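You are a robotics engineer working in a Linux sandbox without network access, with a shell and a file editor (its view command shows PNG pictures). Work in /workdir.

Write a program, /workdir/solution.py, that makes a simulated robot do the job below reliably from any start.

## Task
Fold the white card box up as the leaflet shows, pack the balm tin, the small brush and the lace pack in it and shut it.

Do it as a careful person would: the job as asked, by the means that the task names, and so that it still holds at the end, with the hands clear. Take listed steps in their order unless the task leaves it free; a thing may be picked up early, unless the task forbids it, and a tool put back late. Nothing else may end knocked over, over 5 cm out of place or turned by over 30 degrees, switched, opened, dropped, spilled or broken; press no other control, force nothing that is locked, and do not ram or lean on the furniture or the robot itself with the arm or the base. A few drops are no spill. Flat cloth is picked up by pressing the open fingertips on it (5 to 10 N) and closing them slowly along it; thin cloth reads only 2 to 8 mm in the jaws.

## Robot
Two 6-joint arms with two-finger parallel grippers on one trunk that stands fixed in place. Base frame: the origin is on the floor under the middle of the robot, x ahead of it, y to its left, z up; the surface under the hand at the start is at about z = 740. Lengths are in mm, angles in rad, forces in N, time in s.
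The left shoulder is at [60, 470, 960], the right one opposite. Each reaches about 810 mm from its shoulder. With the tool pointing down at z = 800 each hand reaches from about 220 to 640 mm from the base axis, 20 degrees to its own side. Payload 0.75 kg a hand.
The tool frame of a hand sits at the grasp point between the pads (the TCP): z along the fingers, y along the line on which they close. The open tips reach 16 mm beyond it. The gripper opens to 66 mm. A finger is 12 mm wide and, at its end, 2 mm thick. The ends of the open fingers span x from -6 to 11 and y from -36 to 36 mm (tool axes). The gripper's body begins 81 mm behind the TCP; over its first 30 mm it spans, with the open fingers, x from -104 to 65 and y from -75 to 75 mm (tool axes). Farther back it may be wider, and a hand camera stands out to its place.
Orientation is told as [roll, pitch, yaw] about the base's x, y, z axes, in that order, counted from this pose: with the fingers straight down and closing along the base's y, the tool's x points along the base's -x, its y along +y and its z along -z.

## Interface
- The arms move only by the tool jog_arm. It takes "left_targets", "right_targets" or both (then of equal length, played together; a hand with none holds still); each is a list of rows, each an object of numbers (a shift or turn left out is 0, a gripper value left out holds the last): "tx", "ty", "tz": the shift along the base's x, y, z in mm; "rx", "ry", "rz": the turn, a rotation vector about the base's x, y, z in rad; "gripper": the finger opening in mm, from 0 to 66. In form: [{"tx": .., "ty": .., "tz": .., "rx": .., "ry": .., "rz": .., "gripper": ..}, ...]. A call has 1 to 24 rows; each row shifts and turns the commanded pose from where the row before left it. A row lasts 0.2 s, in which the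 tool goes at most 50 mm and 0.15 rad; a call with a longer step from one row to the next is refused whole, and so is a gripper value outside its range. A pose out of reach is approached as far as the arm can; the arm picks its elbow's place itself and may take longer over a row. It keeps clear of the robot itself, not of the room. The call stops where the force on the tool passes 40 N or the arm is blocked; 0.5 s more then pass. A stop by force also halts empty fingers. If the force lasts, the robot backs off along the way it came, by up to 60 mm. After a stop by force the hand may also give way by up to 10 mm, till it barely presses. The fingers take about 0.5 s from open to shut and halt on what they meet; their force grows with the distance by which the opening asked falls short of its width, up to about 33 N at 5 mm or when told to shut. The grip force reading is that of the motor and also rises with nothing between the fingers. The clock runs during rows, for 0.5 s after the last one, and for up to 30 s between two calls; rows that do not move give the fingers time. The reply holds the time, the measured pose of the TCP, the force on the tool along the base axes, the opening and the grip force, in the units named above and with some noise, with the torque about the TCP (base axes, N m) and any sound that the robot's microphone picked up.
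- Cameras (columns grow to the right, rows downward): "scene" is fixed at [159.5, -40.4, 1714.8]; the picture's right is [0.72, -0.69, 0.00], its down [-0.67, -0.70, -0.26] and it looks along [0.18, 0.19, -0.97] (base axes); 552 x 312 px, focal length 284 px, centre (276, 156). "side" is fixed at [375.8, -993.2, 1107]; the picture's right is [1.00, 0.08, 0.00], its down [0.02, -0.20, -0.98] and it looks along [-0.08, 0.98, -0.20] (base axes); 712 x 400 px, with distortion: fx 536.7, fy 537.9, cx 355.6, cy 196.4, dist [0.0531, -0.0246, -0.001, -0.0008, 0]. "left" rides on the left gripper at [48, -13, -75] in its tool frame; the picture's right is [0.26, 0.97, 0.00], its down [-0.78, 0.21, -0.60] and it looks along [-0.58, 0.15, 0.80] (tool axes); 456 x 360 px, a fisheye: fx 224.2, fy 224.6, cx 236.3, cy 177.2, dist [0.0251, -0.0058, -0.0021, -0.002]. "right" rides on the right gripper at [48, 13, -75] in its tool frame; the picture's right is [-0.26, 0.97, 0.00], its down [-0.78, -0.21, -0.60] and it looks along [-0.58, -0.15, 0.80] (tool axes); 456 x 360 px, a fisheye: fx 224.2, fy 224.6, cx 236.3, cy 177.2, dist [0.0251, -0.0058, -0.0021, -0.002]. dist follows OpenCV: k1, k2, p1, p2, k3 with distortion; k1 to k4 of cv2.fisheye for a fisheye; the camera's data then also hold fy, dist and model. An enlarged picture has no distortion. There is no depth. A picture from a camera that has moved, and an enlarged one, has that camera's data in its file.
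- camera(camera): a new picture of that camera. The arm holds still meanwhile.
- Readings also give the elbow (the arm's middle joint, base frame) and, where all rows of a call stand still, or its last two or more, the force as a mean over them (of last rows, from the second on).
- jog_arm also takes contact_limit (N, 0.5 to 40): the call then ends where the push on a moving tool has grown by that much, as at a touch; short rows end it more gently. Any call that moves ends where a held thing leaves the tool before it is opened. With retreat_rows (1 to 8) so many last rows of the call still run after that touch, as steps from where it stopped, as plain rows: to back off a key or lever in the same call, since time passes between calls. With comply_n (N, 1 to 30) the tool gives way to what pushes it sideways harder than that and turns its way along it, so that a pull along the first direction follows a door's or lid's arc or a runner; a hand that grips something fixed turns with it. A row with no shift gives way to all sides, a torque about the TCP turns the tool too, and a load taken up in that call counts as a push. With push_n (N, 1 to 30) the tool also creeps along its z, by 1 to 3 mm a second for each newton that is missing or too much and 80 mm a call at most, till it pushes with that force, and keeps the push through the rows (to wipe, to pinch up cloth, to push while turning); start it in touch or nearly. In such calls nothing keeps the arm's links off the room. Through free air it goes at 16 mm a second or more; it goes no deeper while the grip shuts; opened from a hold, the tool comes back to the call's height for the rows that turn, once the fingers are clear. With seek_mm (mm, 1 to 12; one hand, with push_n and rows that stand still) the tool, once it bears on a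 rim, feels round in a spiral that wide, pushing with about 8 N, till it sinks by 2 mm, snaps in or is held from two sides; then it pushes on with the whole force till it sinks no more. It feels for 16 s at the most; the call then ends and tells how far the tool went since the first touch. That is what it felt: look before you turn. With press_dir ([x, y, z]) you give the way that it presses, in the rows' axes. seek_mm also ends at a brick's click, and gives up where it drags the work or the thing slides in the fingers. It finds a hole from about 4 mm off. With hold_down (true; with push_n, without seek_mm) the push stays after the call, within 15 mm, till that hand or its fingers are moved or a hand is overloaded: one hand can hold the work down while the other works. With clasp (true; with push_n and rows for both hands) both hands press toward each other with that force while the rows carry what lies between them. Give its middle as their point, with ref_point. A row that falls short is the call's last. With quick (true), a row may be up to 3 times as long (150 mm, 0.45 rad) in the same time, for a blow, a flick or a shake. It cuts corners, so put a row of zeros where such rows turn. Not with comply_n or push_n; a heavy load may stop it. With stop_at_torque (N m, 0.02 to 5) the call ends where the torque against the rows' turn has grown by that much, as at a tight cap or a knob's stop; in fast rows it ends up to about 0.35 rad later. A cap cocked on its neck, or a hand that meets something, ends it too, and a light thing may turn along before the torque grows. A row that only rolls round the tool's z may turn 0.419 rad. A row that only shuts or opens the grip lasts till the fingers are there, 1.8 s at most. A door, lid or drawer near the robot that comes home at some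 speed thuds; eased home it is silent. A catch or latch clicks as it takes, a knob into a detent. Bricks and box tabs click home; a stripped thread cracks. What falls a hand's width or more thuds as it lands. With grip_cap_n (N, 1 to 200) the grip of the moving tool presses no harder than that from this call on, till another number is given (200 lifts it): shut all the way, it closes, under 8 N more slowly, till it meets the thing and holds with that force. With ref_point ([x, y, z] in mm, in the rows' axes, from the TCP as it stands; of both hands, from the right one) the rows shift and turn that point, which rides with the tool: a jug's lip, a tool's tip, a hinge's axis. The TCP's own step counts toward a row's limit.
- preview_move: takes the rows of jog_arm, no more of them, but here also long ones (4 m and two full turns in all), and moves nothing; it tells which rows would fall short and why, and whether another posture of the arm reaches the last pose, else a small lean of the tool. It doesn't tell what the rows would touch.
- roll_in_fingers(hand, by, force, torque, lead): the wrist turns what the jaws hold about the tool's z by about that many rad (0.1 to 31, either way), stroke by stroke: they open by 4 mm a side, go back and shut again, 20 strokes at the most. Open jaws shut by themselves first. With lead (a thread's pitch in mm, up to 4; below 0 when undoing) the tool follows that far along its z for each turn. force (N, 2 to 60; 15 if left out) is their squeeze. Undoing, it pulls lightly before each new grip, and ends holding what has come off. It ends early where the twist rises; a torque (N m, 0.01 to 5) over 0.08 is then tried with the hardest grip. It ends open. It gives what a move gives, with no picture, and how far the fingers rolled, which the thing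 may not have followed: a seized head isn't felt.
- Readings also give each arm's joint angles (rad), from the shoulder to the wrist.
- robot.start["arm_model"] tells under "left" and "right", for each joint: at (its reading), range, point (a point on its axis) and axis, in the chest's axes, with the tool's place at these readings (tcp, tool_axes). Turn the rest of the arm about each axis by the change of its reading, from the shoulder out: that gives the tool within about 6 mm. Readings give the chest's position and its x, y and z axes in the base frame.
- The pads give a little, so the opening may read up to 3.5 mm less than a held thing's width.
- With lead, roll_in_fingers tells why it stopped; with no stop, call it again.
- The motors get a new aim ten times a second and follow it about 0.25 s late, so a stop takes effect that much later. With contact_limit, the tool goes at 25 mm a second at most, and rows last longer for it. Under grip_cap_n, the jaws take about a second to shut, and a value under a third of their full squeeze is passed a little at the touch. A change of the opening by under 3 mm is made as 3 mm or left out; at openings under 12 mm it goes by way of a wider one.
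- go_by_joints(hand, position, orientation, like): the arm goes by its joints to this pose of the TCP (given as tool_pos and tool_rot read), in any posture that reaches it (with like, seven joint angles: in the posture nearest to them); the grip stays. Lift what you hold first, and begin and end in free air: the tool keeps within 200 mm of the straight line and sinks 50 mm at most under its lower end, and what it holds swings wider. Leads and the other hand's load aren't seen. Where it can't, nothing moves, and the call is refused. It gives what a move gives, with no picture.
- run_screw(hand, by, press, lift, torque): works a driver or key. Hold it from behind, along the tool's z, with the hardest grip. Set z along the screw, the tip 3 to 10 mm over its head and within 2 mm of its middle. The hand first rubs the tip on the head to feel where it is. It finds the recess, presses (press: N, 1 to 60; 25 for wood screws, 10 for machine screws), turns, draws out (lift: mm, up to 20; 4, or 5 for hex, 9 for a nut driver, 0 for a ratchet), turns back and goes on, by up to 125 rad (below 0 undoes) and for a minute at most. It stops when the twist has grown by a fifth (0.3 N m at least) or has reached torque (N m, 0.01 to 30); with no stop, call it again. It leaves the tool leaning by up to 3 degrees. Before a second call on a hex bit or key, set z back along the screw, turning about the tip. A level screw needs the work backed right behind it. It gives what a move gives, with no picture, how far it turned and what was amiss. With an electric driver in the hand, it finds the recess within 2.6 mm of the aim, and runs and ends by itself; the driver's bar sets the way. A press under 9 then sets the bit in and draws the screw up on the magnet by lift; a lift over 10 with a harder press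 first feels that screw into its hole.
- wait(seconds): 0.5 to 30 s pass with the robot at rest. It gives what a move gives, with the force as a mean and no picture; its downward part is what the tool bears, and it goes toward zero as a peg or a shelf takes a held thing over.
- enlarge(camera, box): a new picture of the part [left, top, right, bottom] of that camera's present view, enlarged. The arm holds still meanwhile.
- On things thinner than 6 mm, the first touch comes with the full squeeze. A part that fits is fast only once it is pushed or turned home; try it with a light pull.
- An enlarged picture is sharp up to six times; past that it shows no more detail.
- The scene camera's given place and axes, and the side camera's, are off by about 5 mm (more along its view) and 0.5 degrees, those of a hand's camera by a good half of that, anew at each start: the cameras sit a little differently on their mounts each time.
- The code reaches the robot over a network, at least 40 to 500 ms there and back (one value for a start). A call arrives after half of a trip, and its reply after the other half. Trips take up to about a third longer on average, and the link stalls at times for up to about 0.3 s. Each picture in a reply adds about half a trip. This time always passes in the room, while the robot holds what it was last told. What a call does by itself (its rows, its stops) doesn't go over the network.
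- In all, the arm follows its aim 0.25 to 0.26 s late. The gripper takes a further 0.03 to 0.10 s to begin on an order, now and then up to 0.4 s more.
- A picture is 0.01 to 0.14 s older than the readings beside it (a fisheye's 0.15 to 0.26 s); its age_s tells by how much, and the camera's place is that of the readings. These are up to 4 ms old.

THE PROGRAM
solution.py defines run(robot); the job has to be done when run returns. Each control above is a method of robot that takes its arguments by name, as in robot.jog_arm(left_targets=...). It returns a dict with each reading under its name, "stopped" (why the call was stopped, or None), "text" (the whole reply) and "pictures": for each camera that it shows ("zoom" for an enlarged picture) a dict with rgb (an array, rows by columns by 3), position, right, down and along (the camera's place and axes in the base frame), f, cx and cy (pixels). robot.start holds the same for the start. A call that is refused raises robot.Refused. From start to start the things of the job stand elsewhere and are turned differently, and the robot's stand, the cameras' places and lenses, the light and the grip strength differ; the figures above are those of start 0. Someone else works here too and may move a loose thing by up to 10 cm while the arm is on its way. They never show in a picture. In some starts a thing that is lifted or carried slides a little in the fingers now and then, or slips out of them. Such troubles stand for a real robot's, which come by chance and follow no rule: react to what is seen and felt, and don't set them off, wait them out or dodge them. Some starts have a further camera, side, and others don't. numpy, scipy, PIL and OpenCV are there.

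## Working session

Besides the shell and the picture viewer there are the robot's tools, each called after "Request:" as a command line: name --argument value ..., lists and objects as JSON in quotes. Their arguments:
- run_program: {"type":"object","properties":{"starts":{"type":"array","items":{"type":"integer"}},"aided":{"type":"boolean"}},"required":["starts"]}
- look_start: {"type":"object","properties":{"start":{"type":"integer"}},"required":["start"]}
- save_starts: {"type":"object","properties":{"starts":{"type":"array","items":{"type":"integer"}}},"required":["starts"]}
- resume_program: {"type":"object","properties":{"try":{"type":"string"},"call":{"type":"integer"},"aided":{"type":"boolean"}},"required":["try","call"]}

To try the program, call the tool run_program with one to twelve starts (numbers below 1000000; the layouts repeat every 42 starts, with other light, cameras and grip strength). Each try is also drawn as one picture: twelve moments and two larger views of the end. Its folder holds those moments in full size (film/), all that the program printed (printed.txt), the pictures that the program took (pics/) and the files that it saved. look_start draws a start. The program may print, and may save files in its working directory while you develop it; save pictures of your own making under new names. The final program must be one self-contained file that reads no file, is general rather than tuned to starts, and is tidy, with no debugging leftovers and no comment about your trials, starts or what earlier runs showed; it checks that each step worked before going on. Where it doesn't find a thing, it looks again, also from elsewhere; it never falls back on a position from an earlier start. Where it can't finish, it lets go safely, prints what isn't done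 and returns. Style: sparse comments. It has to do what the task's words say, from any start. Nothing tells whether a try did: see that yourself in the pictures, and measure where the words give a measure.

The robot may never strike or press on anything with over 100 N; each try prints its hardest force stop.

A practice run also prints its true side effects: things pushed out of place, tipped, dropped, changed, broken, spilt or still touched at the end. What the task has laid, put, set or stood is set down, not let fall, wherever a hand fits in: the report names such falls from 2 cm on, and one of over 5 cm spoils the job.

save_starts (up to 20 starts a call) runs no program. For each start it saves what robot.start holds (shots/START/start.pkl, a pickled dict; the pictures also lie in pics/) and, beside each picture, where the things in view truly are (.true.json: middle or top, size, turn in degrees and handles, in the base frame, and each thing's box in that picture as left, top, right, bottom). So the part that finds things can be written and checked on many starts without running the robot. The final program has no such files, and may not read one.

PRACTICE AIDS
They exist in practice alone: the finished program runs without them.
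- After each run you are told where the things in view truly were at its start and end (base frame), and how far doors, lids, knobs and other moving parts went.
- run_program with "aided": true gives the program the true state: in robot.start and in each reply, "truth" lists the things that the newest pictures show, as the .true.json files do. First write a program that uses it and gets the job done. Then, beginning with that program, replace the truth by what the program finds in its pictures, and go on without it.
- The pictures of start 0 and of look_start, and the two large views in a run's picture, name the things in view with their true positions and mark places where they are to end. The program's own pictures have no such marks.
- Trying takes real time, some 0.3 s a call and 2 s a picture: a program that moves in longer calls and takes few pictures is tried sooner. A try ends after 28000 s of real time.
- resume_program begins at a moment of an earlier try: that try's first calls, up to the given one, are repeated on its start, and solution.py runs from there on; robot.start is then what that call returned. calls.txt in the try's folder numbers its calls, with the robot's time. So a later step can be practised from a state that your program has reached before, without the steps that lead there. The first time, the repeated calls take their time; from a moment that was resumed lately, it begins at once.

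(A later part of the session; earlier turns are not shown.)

```bash
cd /workdir/dev; sed -n 1900,2296p final.py
```

```text
    def local(self, move, at, lean, opening=0.0):
        """At is the fingertip nearer to the box's front; lean is toward the front."""
        return stance(self.CREASE, at, lean, move.pitch, move.flip, opening / 2)

    def hand(self, move, *step):
        return self.cell.box.pose @ self.local(move, *step)

    def moves(self, arm, steps, opening):
        moves = [Move(arm, [], opening, (pitch / 14) ** 2, pitch=pitch, flip=flip)
                 for pitch, flip in grid((0, -14, 14), (0, 1))]
        for move in moves:
            move.poses = np.array([self.local(move, *step) for step in steps])
        return moves

    def standing(self, angles):
        steps = ((on_flap(0, 0, 60, 18), -30), (on_flap(45, 0, 45, 18), 0), (on_flap(85, 0, 22, 18), 17))
        lifts = self.moves(self.cell.left, steps, 20)
        ways = together(lifts, pins(self.cell.right, (0, 25), (15, 0, -15), {**angles, "back": 85, "flap": 22}))
        for move in lifts:
            move.poses = np.r_[move.poses, [self.local(move, on_flap(21, 0, 130, 18), 61)]]
        return ways

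    def shutting(self):
        pushes = ((on_lid(28, 13, 116), -50, PUSHER), (on_lid(87, 26, 56), -48, PUSHER), (on_lid(90, 90, 45), -28, PUSHER))
        tucks = self.moves(self.cell.right, (WALL_BACKING, ((185, 0, 66), 46), ((125, 0, 80), 46), ((115, 0, 52), 30)), 15)
        ways = together(self.moves(self.cell.left, pushes, PUSHER), tucks)
        for move in tucks:
            move.poses = np.r_[move.poses, [self.local(move, *WALL_GRIP)]]
        return ways

    def stand(self, rounds=4):
        box = self.cell.box
        for attempt in range(rounds):
            self.cell.ready_for([self.standing(box.angles)], [self.shutting()], 2)
            self.draw_up()
            self.cell.overlook()
            if on_lid(box.angles["back"], box.angles["lid"], 133)[2] > 45 and (box.angles["flap"] > 48 or attempt > 1):
                return
        raise Stuck("the lid doesn't come up")

    def draw_up(self):
        """Takes the flap between the pads, and with it draws the lid and the back wall up; then curls the flap."""
        cell, box = self.cell, self.cell.box
        move, pin = cell.choose(self.standing(box.angles))
        arm = move.arm
        cell.park(arm)
        cell.pin(pin)
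        cell.hover(arm, self.local(move, (-205, 0, 110 + 1.5 * box.angles["back"]), -10), 44)
        cell.holding(pin)
        first, lid, flap = (box.angles[name] for name in ("back", "lid", "flap"))
        slope = np.clip(first + lid + flap, 60, 105)

        def holding(back, upright, along=18.0):
            return self.hand(move, on_flap(back, lid, upright - back - lid, along, 0), upright - 90)
        aside = frame(p=box.pose[:3, 1] * (slope - first - lid - flap) / 3)
        arm.go(aside @ holding(first, slope, 65), 44, 4)
        arm.go(aside @ holding(first, slope, 20), within=2.5, tries=3)
        arm.play([holding(first, slope)] * 2, [20, 6])
        arm.grip(0, 30)
        for steps in np.array_split(np.linspace((first, slope), (85, 107), 19)[1:], 6):
            arm.play([holding(*step) for step in steps])
        held = arm.width > 0.8
        arm.play([holding(*step) for step in np.linspace((80, 105), (32, 88), 9)])
        cell.unpin(pin)
        cell.park(pin.arm)
        for steps in np.array_split(np.linspace((32, 88), (21 - lid, 151), 13)[1:], 3):
            arm.play([holding(*step) for step in steps])
        arm.play([holding(*step) for step in np.linspace((21 - lid, 151), (29, 96), 9)[1:]])
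        arm.play([holding(29, 96)] * 2 + [holding(29, 96, 75)], [44] * 3)
        box.moved(8, 3)
        for name, spread in (("back", 4), ("lid", 8), ("flap", 9)):
            box.expect(name, AJAR[name], spread if held else 15)

    def pushing(self, move, back, lid, along=45, opening=PUSHER):
        return self.hand(move, on_lid(back, lid, along), np.interp(back + lid, (110, 150, 180), (-50, -42, -28)), opening)

    def push_along(self, push, path):
        """Path rows are the back wall's and the lid's angle, the fingertip's place along the lid, and the opening."""
        legs = np.linspace(path[:-1], path[1:], 4, axis=1)[:, 1:]
        free = all(push.arm.play([self.pushing(push, *step) for step in leg], leg[:, 3], step=14) for leg in legs)
        if free:
            push.arm.go(self.pushing(push, *path[-1]), within=2, tries=2)
        return free and gap(push.arm.pose, self.pushing(push, *path[-1]))[0] < 14

    def push_paths(self):
        """The pusher's way till the lid leans a little forward, and from there on till it is half shut."""
        back, lid = self.cell.box.angles["back"], self.cell.box.angles["lid"]
        if back + lid < 85:
            rising = np.maximum([(62, 16, 100), (78, 20, 74), (88, 28, 49)], (back, min(lid, 25), 0))
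            rising = [(*row, PUSHER) for row in [(back, lid, 116), *rising]]
        else:
            rising = [(back, lid, 28, 22), (np.clip(113 - lid, back, 88), lid, 20, 22)]
        if lid < 28:
            over = [(89, 38, 45, PUSHER), (89, 47, 45, PUSHER), (89, 55, 45, PUSHER)]
        else:
            over = [(88, lid + 3, 16, 22), (89, max(lid + 5, 55), 45, PUSHER)]
        return np.array(rising), np.array(rising[-1:] + over)

    def roll_off_wall(self, pin):
        """From the grip on the front wall to a lean with one fingertip at it; False if the box is dragged along."""
        arm = pin.arm
        arm.grip(18)
        for stop in WALL_ROLL:
            arm.play([self.hand(pin, *stop)], [stop[2]], step=10)
        arm.go(self.hand(pin, *WALL_ROLL[-1]), within=2, tries=3)
        arm.go(self.hand(pin, *WALL_BACKING), WALL_BACKING[2], 2, 2)
        caught = arm.loaded()
        if caught:
            arm.grip(WALL_ROLL[-1][2])
        return not caught

    def raise_lid(self, push, pin):
        """Pushes the lid up and over. The other hand grips the front wall, then leans away and only backs it."""
        cell, box, arm = self.cell, self.cell.box, pin.arm
        cell.park(push.arm)
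        cell.hover(arm, self.local(pin, (150, 0, 130), 10), 50)
        (rising, over), out, backing = self.push_paths(), box.pose[:3, 1], self.hand(pin, *WALL_BACKING)
        gripping = self.down() < 18
        if gripping:
            arm.go(raised(self.hand(pin, *WALL_GRIP), 40), 30, 2, 3)
            arm.go(self.hand(pin, *WALL_GRIP), within=2, tries=3)
            arm.grip(0, 30)
            if not 5 < arm.width < 16:
                arm.nudge(70 * EZ, 30)
                return False
        else:
            arm.go(backing @ frame(p=-35 * EZ), WALL_BACKING[2], 4, 2)
            arm.go(backing)
        start = self.pushing(push, *rising[0])
        push.arm.travel(frame(p=60 * out + 30 * EZ) @ start, rising[0, 3], cell.headroom() + 20)
        push.arm.go(frame(p=22 * out) @ start, within=3)
        free = self.push_along(push, rising)
        backed = not gripping or self.roll_off_wall(pin)
        free = free and backed and self.push_along(push, over)
        if not free:
            push.arm.nudge(110 * out + 40 * EZ, step=14)
        for by, up in ((18, 18), (52, 28), (52, 90)):
            arm.play([frame(p=-by * out + up * EZ) @ backing])
        arm.grip(0)
        if arm.loaded():
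            arm.grip(50)
            return False
        return free

    def white_share(self, view, xs, ys):
        """How much of this grid, laid over the box's top, is card in a scene picture."""
        box = self.cell.box
        uv = view.pixel(apply(inv(box.camera(view.pose, None)[0]) @ box.pose, grid(xs, ys, [51.0])))
        return np.mean(sample(whiteness(view), uv[None]) > 0.5)

    def tuck_flap(self, push, tuck, reach):
        """Turns the flap under and leads it in behind the front wall; False if it then stands out over the wall."""
        def tucking(lid, angle):
            return self.hand(tuck, on_flap(89, lid, angle, np.interp(angle, (70, 105), (reach, 25))), 46)
        push.arm.go(self.pushing(push, 89, 64), within=2, tries=2)
        tuck.arm.go(tucking(64, 12), within=3)
        tuck.arm.play([tucking(64, angle) for angle in (35, 55, 75, 95, 112)], step=5)
        tuck.arm.go(tucking(64, 112), within=2, tries=2)
        for lid in (69, 74, 78):
            tuck.arm.play([tucking(min(lid, 77), 108)], step=5)
            push.arm.go(self.pushing(push, 89, lid), tries=2)
        tuck.arm.play([self.hand(tuck, (131, 0, 57), 46)])
        push.arm.go(self.pushing(push, 89, 84), tries=2)
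        way_out = [raised(tuck.arm.pose @ frame(p=-back * EZ), up) for back, up in ((8, 3), (30, 8), (45, 35))]
        tuck.arm.play(way_out, step=10)
        share = self.white_share(self.cell.scene(self.cell.box.pose[:3, 3], 420), np.arange(-60, 61, 4.0), [-88])
        return share < 0.5

    def shut(self):
        push, tuck = self.cell.choose(self.shutting())
        tucked = self.raise_lid(push, tuck) and any(self.tuck_flap(push, tuck, reach) for reach in (28, 34))
        if tucked and push.arm.force[2] < 16:
            self.seat(tuck)
        push.arm.play([push.arm.pose @ frame(p=-by * EZ) for by in (10, 70)], step=14)
        tuck.arm.nudge(60 * EZ)

    def seat(self, move):
        top = self.hand(move, (115, 0, 50), 30)
        move.arm.play([raised(top, 45)], [0])
        for up in (32, 20, 10, 3, 0, 0):
            if move.arm.force[2] < 11:
                move.arm.play([raised(top, up)], step=6)

    def covered(self, above):
        """Whether a scene picture shows a shut box's outline, all white within."""
        box = self.cell.box
        state, cov = box.x.copy(), box.cov.copy()
        for far in (18, 40):
            box.moved(far, far / 3)
            fits = box.decide(above, None, SHUT)
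            if fits and self.white_share(above, np.arange(-74, 75, 4.0), np.arange(-52, 61, 4.0)) > 0.94:
                return True
            box.x[:], box.cov = state, cov.copy()
        return False

    def angle_seen(self):
        """How far the lid is down, as seen from above and from the side."""
        cell, box = self.cell, self.cell.box
        cell.park(*cell.arms)
        above = cell.scene(box.pose[:3, 3], 500)
        if not self.covered(above):
            box.moved(40, 13)
            if not box.decide(above, None, *SPRUNG_OPEN):
                cell.overlook()
            return min(self.down(), 60)
        views = [Move(arm, [stance(planar(0, -10, heading, 0), (0, 75, 115), lean)], 66, abs(lean) / 20)
                 for arm in cell.arms for heading, lean in grid((90, -90), (-20, 0, 20))]
        view, = cell.choose(alone(views))
        view.arm.travel(box.pose @ view.poses[0], 66, TABLE + 200, 8)
        return self.down() if box.decide(view.arm.picture(), view.arm, SHUT, *PART_SHUT) else 70

    def down(self):
        return self.cell.box.angles["back"] + self.cell.box.angles["lid"] - 90

    def close(self, down):
        """One try at shutting a lid that is so far down; tells how far it is down afterwards."""
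        cell = self.cell
        cell.ready_for([self.shutting()], enough=3)
        if down < 65:
            self.shut()
        else:
            _, move = cell.choose(self.shutting())
            cell.park(move.arm.other)
            move.arm.travel(self.hand(move, (115, 0, 125), 30), 0, cell.headroom())
            self.seat(move)
            move.arm.nudge(60 * EZ)
        return self.angle_seen()

    def front_holds(self):
        cell = self.cell
        cell.park(*cell.arms)
        return self.white_share(cell.scene(cell.box.pose[:3, 3], 420), np.arange(-70, 71, 4.0), (-86, -94)) <= 0.8


# panel: the angle at which it has to rest, and how far it is bent for that
BENDS = {"sideL": (81, 150), "sideR": (81, 150), "wingL": (88, 175), "wingR": (88, 175),
         "flap": (48, 120), "inner": (46, 110)}
WALLS_UP = {"sideL": 82, "sideR": 82, "wingL": 90, "wingR": 90, "flap": 55, "inner": 52}
EARS_IN = {**WALLS_UP, "fearL": 90, "fearR": 90, "bearL": 90, "bearR": 90}
EARS = ("fearR", "fearL", "bearL", "bearR")


class Job(Cell):
    def __init__(self, robot):
        super().__init__(robot)
        self.cleared = {}

    def note_things(self):
        self.bench.clutter([footprint(name, T) for name, T in self.things.items() if name not in self.contents()])

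    def ear_steps(self):
        return [Ear(self, name).ways({**WALLS_UP, **dict.fromkeys(EARS[:k], 90)}) for k, name in enumerate(EARS)]

    def front_steps(self):
        return [Front(self).ways(EARS_IN)]

    def make_room(self, stage):
        """Sets aside what lies where the box and the fingers will have to go from this stage on."""
        for name in THINGS:
            Carrier(self).search(name)
        if not self.cleared or max(gap(T, self.things[name])[0] for name, T in self.cleared.items()) > 25:
            self.bench.clutter([])
            ears, front = self.ear_steps(), self.front_steps()
            stages = ([([Pinch(self, name).ways() for name in BENDS], [], {"sideL": 61})]
                      + [([ears[k]], ears[k + 1:] + front, WALLS_UP) for k in range(4)] + [(front, [], WALLS_UP)])
            place, swept = self.box.pose, []
            for steps, later, angles in stages[stage:]:
                before, place = place, self.place_for(steps, later, angles, place)
                outline = card_points(angles if later else {}, 12) * 1.1
                swept += [apply(between(before, place, share), outline) for share in np.linspace(0, 1, 6)]
            swept.append(apply(place, grid((-80, -56, -32), (-225, -205), [0])))
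            Carrier(self).clear(np.vstack(swept))
            self.cleared = dict(self.things)
        self.note_things()

    def look_round(self):
        self.survey()
        self.calibrate(self.right)
        self.park(self.right)

    def bend(self, names):
        todo = [Pinch(self, name) for name in names]
        while todo:
            if not any(self.box.angles[name] > 60 for name in ("sideL", "sideR")):
                todo[:2] = sorted(todo[:2], key=lambda pinch: self.rank(pinch.ways(), self.box.pose[None]).min())
            pinch = todo.pop(0)
            wanted, peak = BENDS[pinch.name]
            reached = pinch.fold(wanted, peak, [other.ways() for other in todo])
            if reached < wanted - 15:
                raise Stuck(f"the panel {pinch.name} doesn't stay up")

    def bend_panels(self):
        self.make_room(0)
        low = list(BENDS)
        for _ in range(3):
            self.bend(low)
            self.box.shaken(BENDS, 5)
            self.overlook()
            low = [name for name, (wanted, _) in BENDS.items() if self.box.angles[name] < wanted - 16]
            if not low:
                return
        raise Stuck(f"the panel {low[0]} doesn't stay up")

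    def turn_ears(self):
        self.make_room(1)
        for wanted in (86, 75):
            for k, name in enumerate(EARS):
                if self.box.angles[name] < wanted:
                    Ear(self, name).fold(86, self.ear_steps()[k + 1:] + self.front_steps())
            self.overlook()
        if min(self.box.angles[name] for name in EARS) < 55:
            raise Stuck("an ear doesn't stay in")

    def close_front(self):
        self.make_room(5)
        Front(self).fold()

    def stand_lid(self):
        Lid(self).stand()

    def pack(self, slack=0.0):
        carrier, fetched, stowed = Carrier(self), [], []
        for _ in range(16):
            for name in BERTHS:
                carrier.search(name)
            loose = [name for name in BERTHS if not carrier.is_packed(name, 6 if stowed.count(name) > 1 else slack)]
            self.note_things()
            if not loose:
                return
            name = loose[0]
            steps = {other: carrier.stowing(other) for other in loose}
            easy = [other for other, ways in steps.items() if min(move.price for _, move in ways) < 9]
            if name in easy:
                self.ready_for([steps[other] for other in easy], [Lid(self).shutting()] * 3, 7 * len(easy))
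            if self.rank(steps[name], self.box.pose[None]).min() > 13 and fetched.count(name) < 2:
                fetched.append(name)
                held = carrier.carry(name, lambda: carrier.aside(name, toward=self.box.pose[:2, 3]))
            else:
                stowed.append(name)
                held = carrier.carry(name, lambda: carrier.into_box(name))
            if not held and not carrier.search(name):
                raise Stuck(f"the {name} has slipped and can't be found")
            self.overlook()
        raise Stuck(f"the {loose[0]} doesn't lie in the box")

    def repack(self, slack=-2.5):
        """Packs anew what is seen to have slid to where a wing or the flap comes down."""
        carrier, view = Carrier(self), self.scene(self.box.pose[:3, 3], 300)
        seen = all(carrier.spot(name, view, None, 50) for name in THINGS)
        if seen and not all(carrier.is_packed(name, slack) for name in THINGS):
            self.pack(slack)

    def shut_lid(self):
        lid, down = Lid(self), 0
        for _ in range(5):
            contents = self.contents()
            down = lid.close(down)
            self.take_along(contents)
            if down > 83:
                if not lid.front_holds():
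                    raise Stuck("the front wall has come open")
                return
            if down < 10:
                self.repack()
        raise Stuck("the lid doesn't stay shut")

    def let_go(self):
        """Sets down what a hand still holds, and takes both hands out of the way."""
        for arm in self.arms:
            try:
                if arm.squeeze > 8 and arm.width > 12:
                    arm.press(8, 200)
                arm.grip(min(66, arm.width + 14))
                arm.play([arm.pose @ frame(p=-50 * EZ)])
                self.park(arm)
            except (Stuck, self.robot.Refused) as trouble:
                print(f"The {arm.hand} hand isn't clear: {trouble}")


STEPS = ((Job.look_round, "find the blank and the things"), (Job.bend_panels, "fold up the side walls"),
         (Job.turn_ears, "turn the ears in"), (Job.close_front, "lock the front wall"), (Job.stand_lid, "raise the lid"),
         (Job.pack, "pack the tin, the brush and the laces"), (Job.shut_lid, "shut the box"))


def work(job, steps):
    for k, (step, _) in enumerate(steps):
        try:
            step(job)
        except Exception as trouble:
            job.let_go()
            print(f"Stopped: {trouble}. Not done: {'; '.join(what for _, what in steps[k:])}.")
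            return
    print("The box is folded, packed and shut.")


def run(robot):
    work(Job(robot), STEPS)
```

```bash
cd /workdir/dev; grep -n "def unit_rows" -A3 final.py; grep -n "#" final.py | head -40; grep -n "print(\|open(\|pickle\|truth" final.py; cp final.py ../solution.py; mkdir -p /workdir/dev_066; cp p*.py final.py /workdir/dev_066/; head -30 final.py
```

```text
26:def unit_rows(v):
27-    return v / (np.linalg.norm(v, axis=-1, keepdims=True) + 1e-9)
28-
29-
137:# The blank in its own frame: origin in the middle of the floor panel, lid toward +y, z up.
589:# name: length, width and height; then the length, width, bottom and top of what stands out in a picture
1537:# name: where along the crease the fingers work, heading toward the parent, width of the panel
2134:# panel: the angle at which it has to rest, and how far it is bent for that
600:def footprint(name, pose):
1303:        return overhang(apply(inv(self.cell.box.pose), footprint(name, self.cell.things[name]))) < slack
1336:        others = [footprint(n, inv(self.cell.box.pose) @ T)[:, :2].astype(np.float32)
2148:        self.bench.clutter([footprint(name, T) for name, T in self.things.items() if name not in self.contents()])
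2276:                print(f"The {arm.hand} hand isn't clear: {trouble}")
2290:            print(f"Stopped: {trouble}. Not done: {'; '.join(what for _, what in steps[k:])}.")
2292:    print("The box is folded, packed and shut.")
"""Folds a card box from its flat blank, packs a brush, a lace pack and a tin in it, and shuts it.

Lengths are in mm, angles in degrees (those of the joints in rad), and frames are 4 x 4 matrices.
"""
from itertools import product

import numpy as np
import cv2
from scipy.optimize import least_squares
from scipy.spatial import cKDTree
from scipy.spatial.transform import Rotation

TABLE = 740.0
DOWN = np.diag([-1.0, 1.0, -1.0])
EX, EY, EZ = np.eye(3)


def vec(*a):
    return np.array(a, float)


def unit(v):
    return v / np.linalg.norm(v)


def unit_rows(v):
    return v / (np.linalg.norm(v, axis=-1, keepdims=True) + 1e-9)


def dots(a, b):
```

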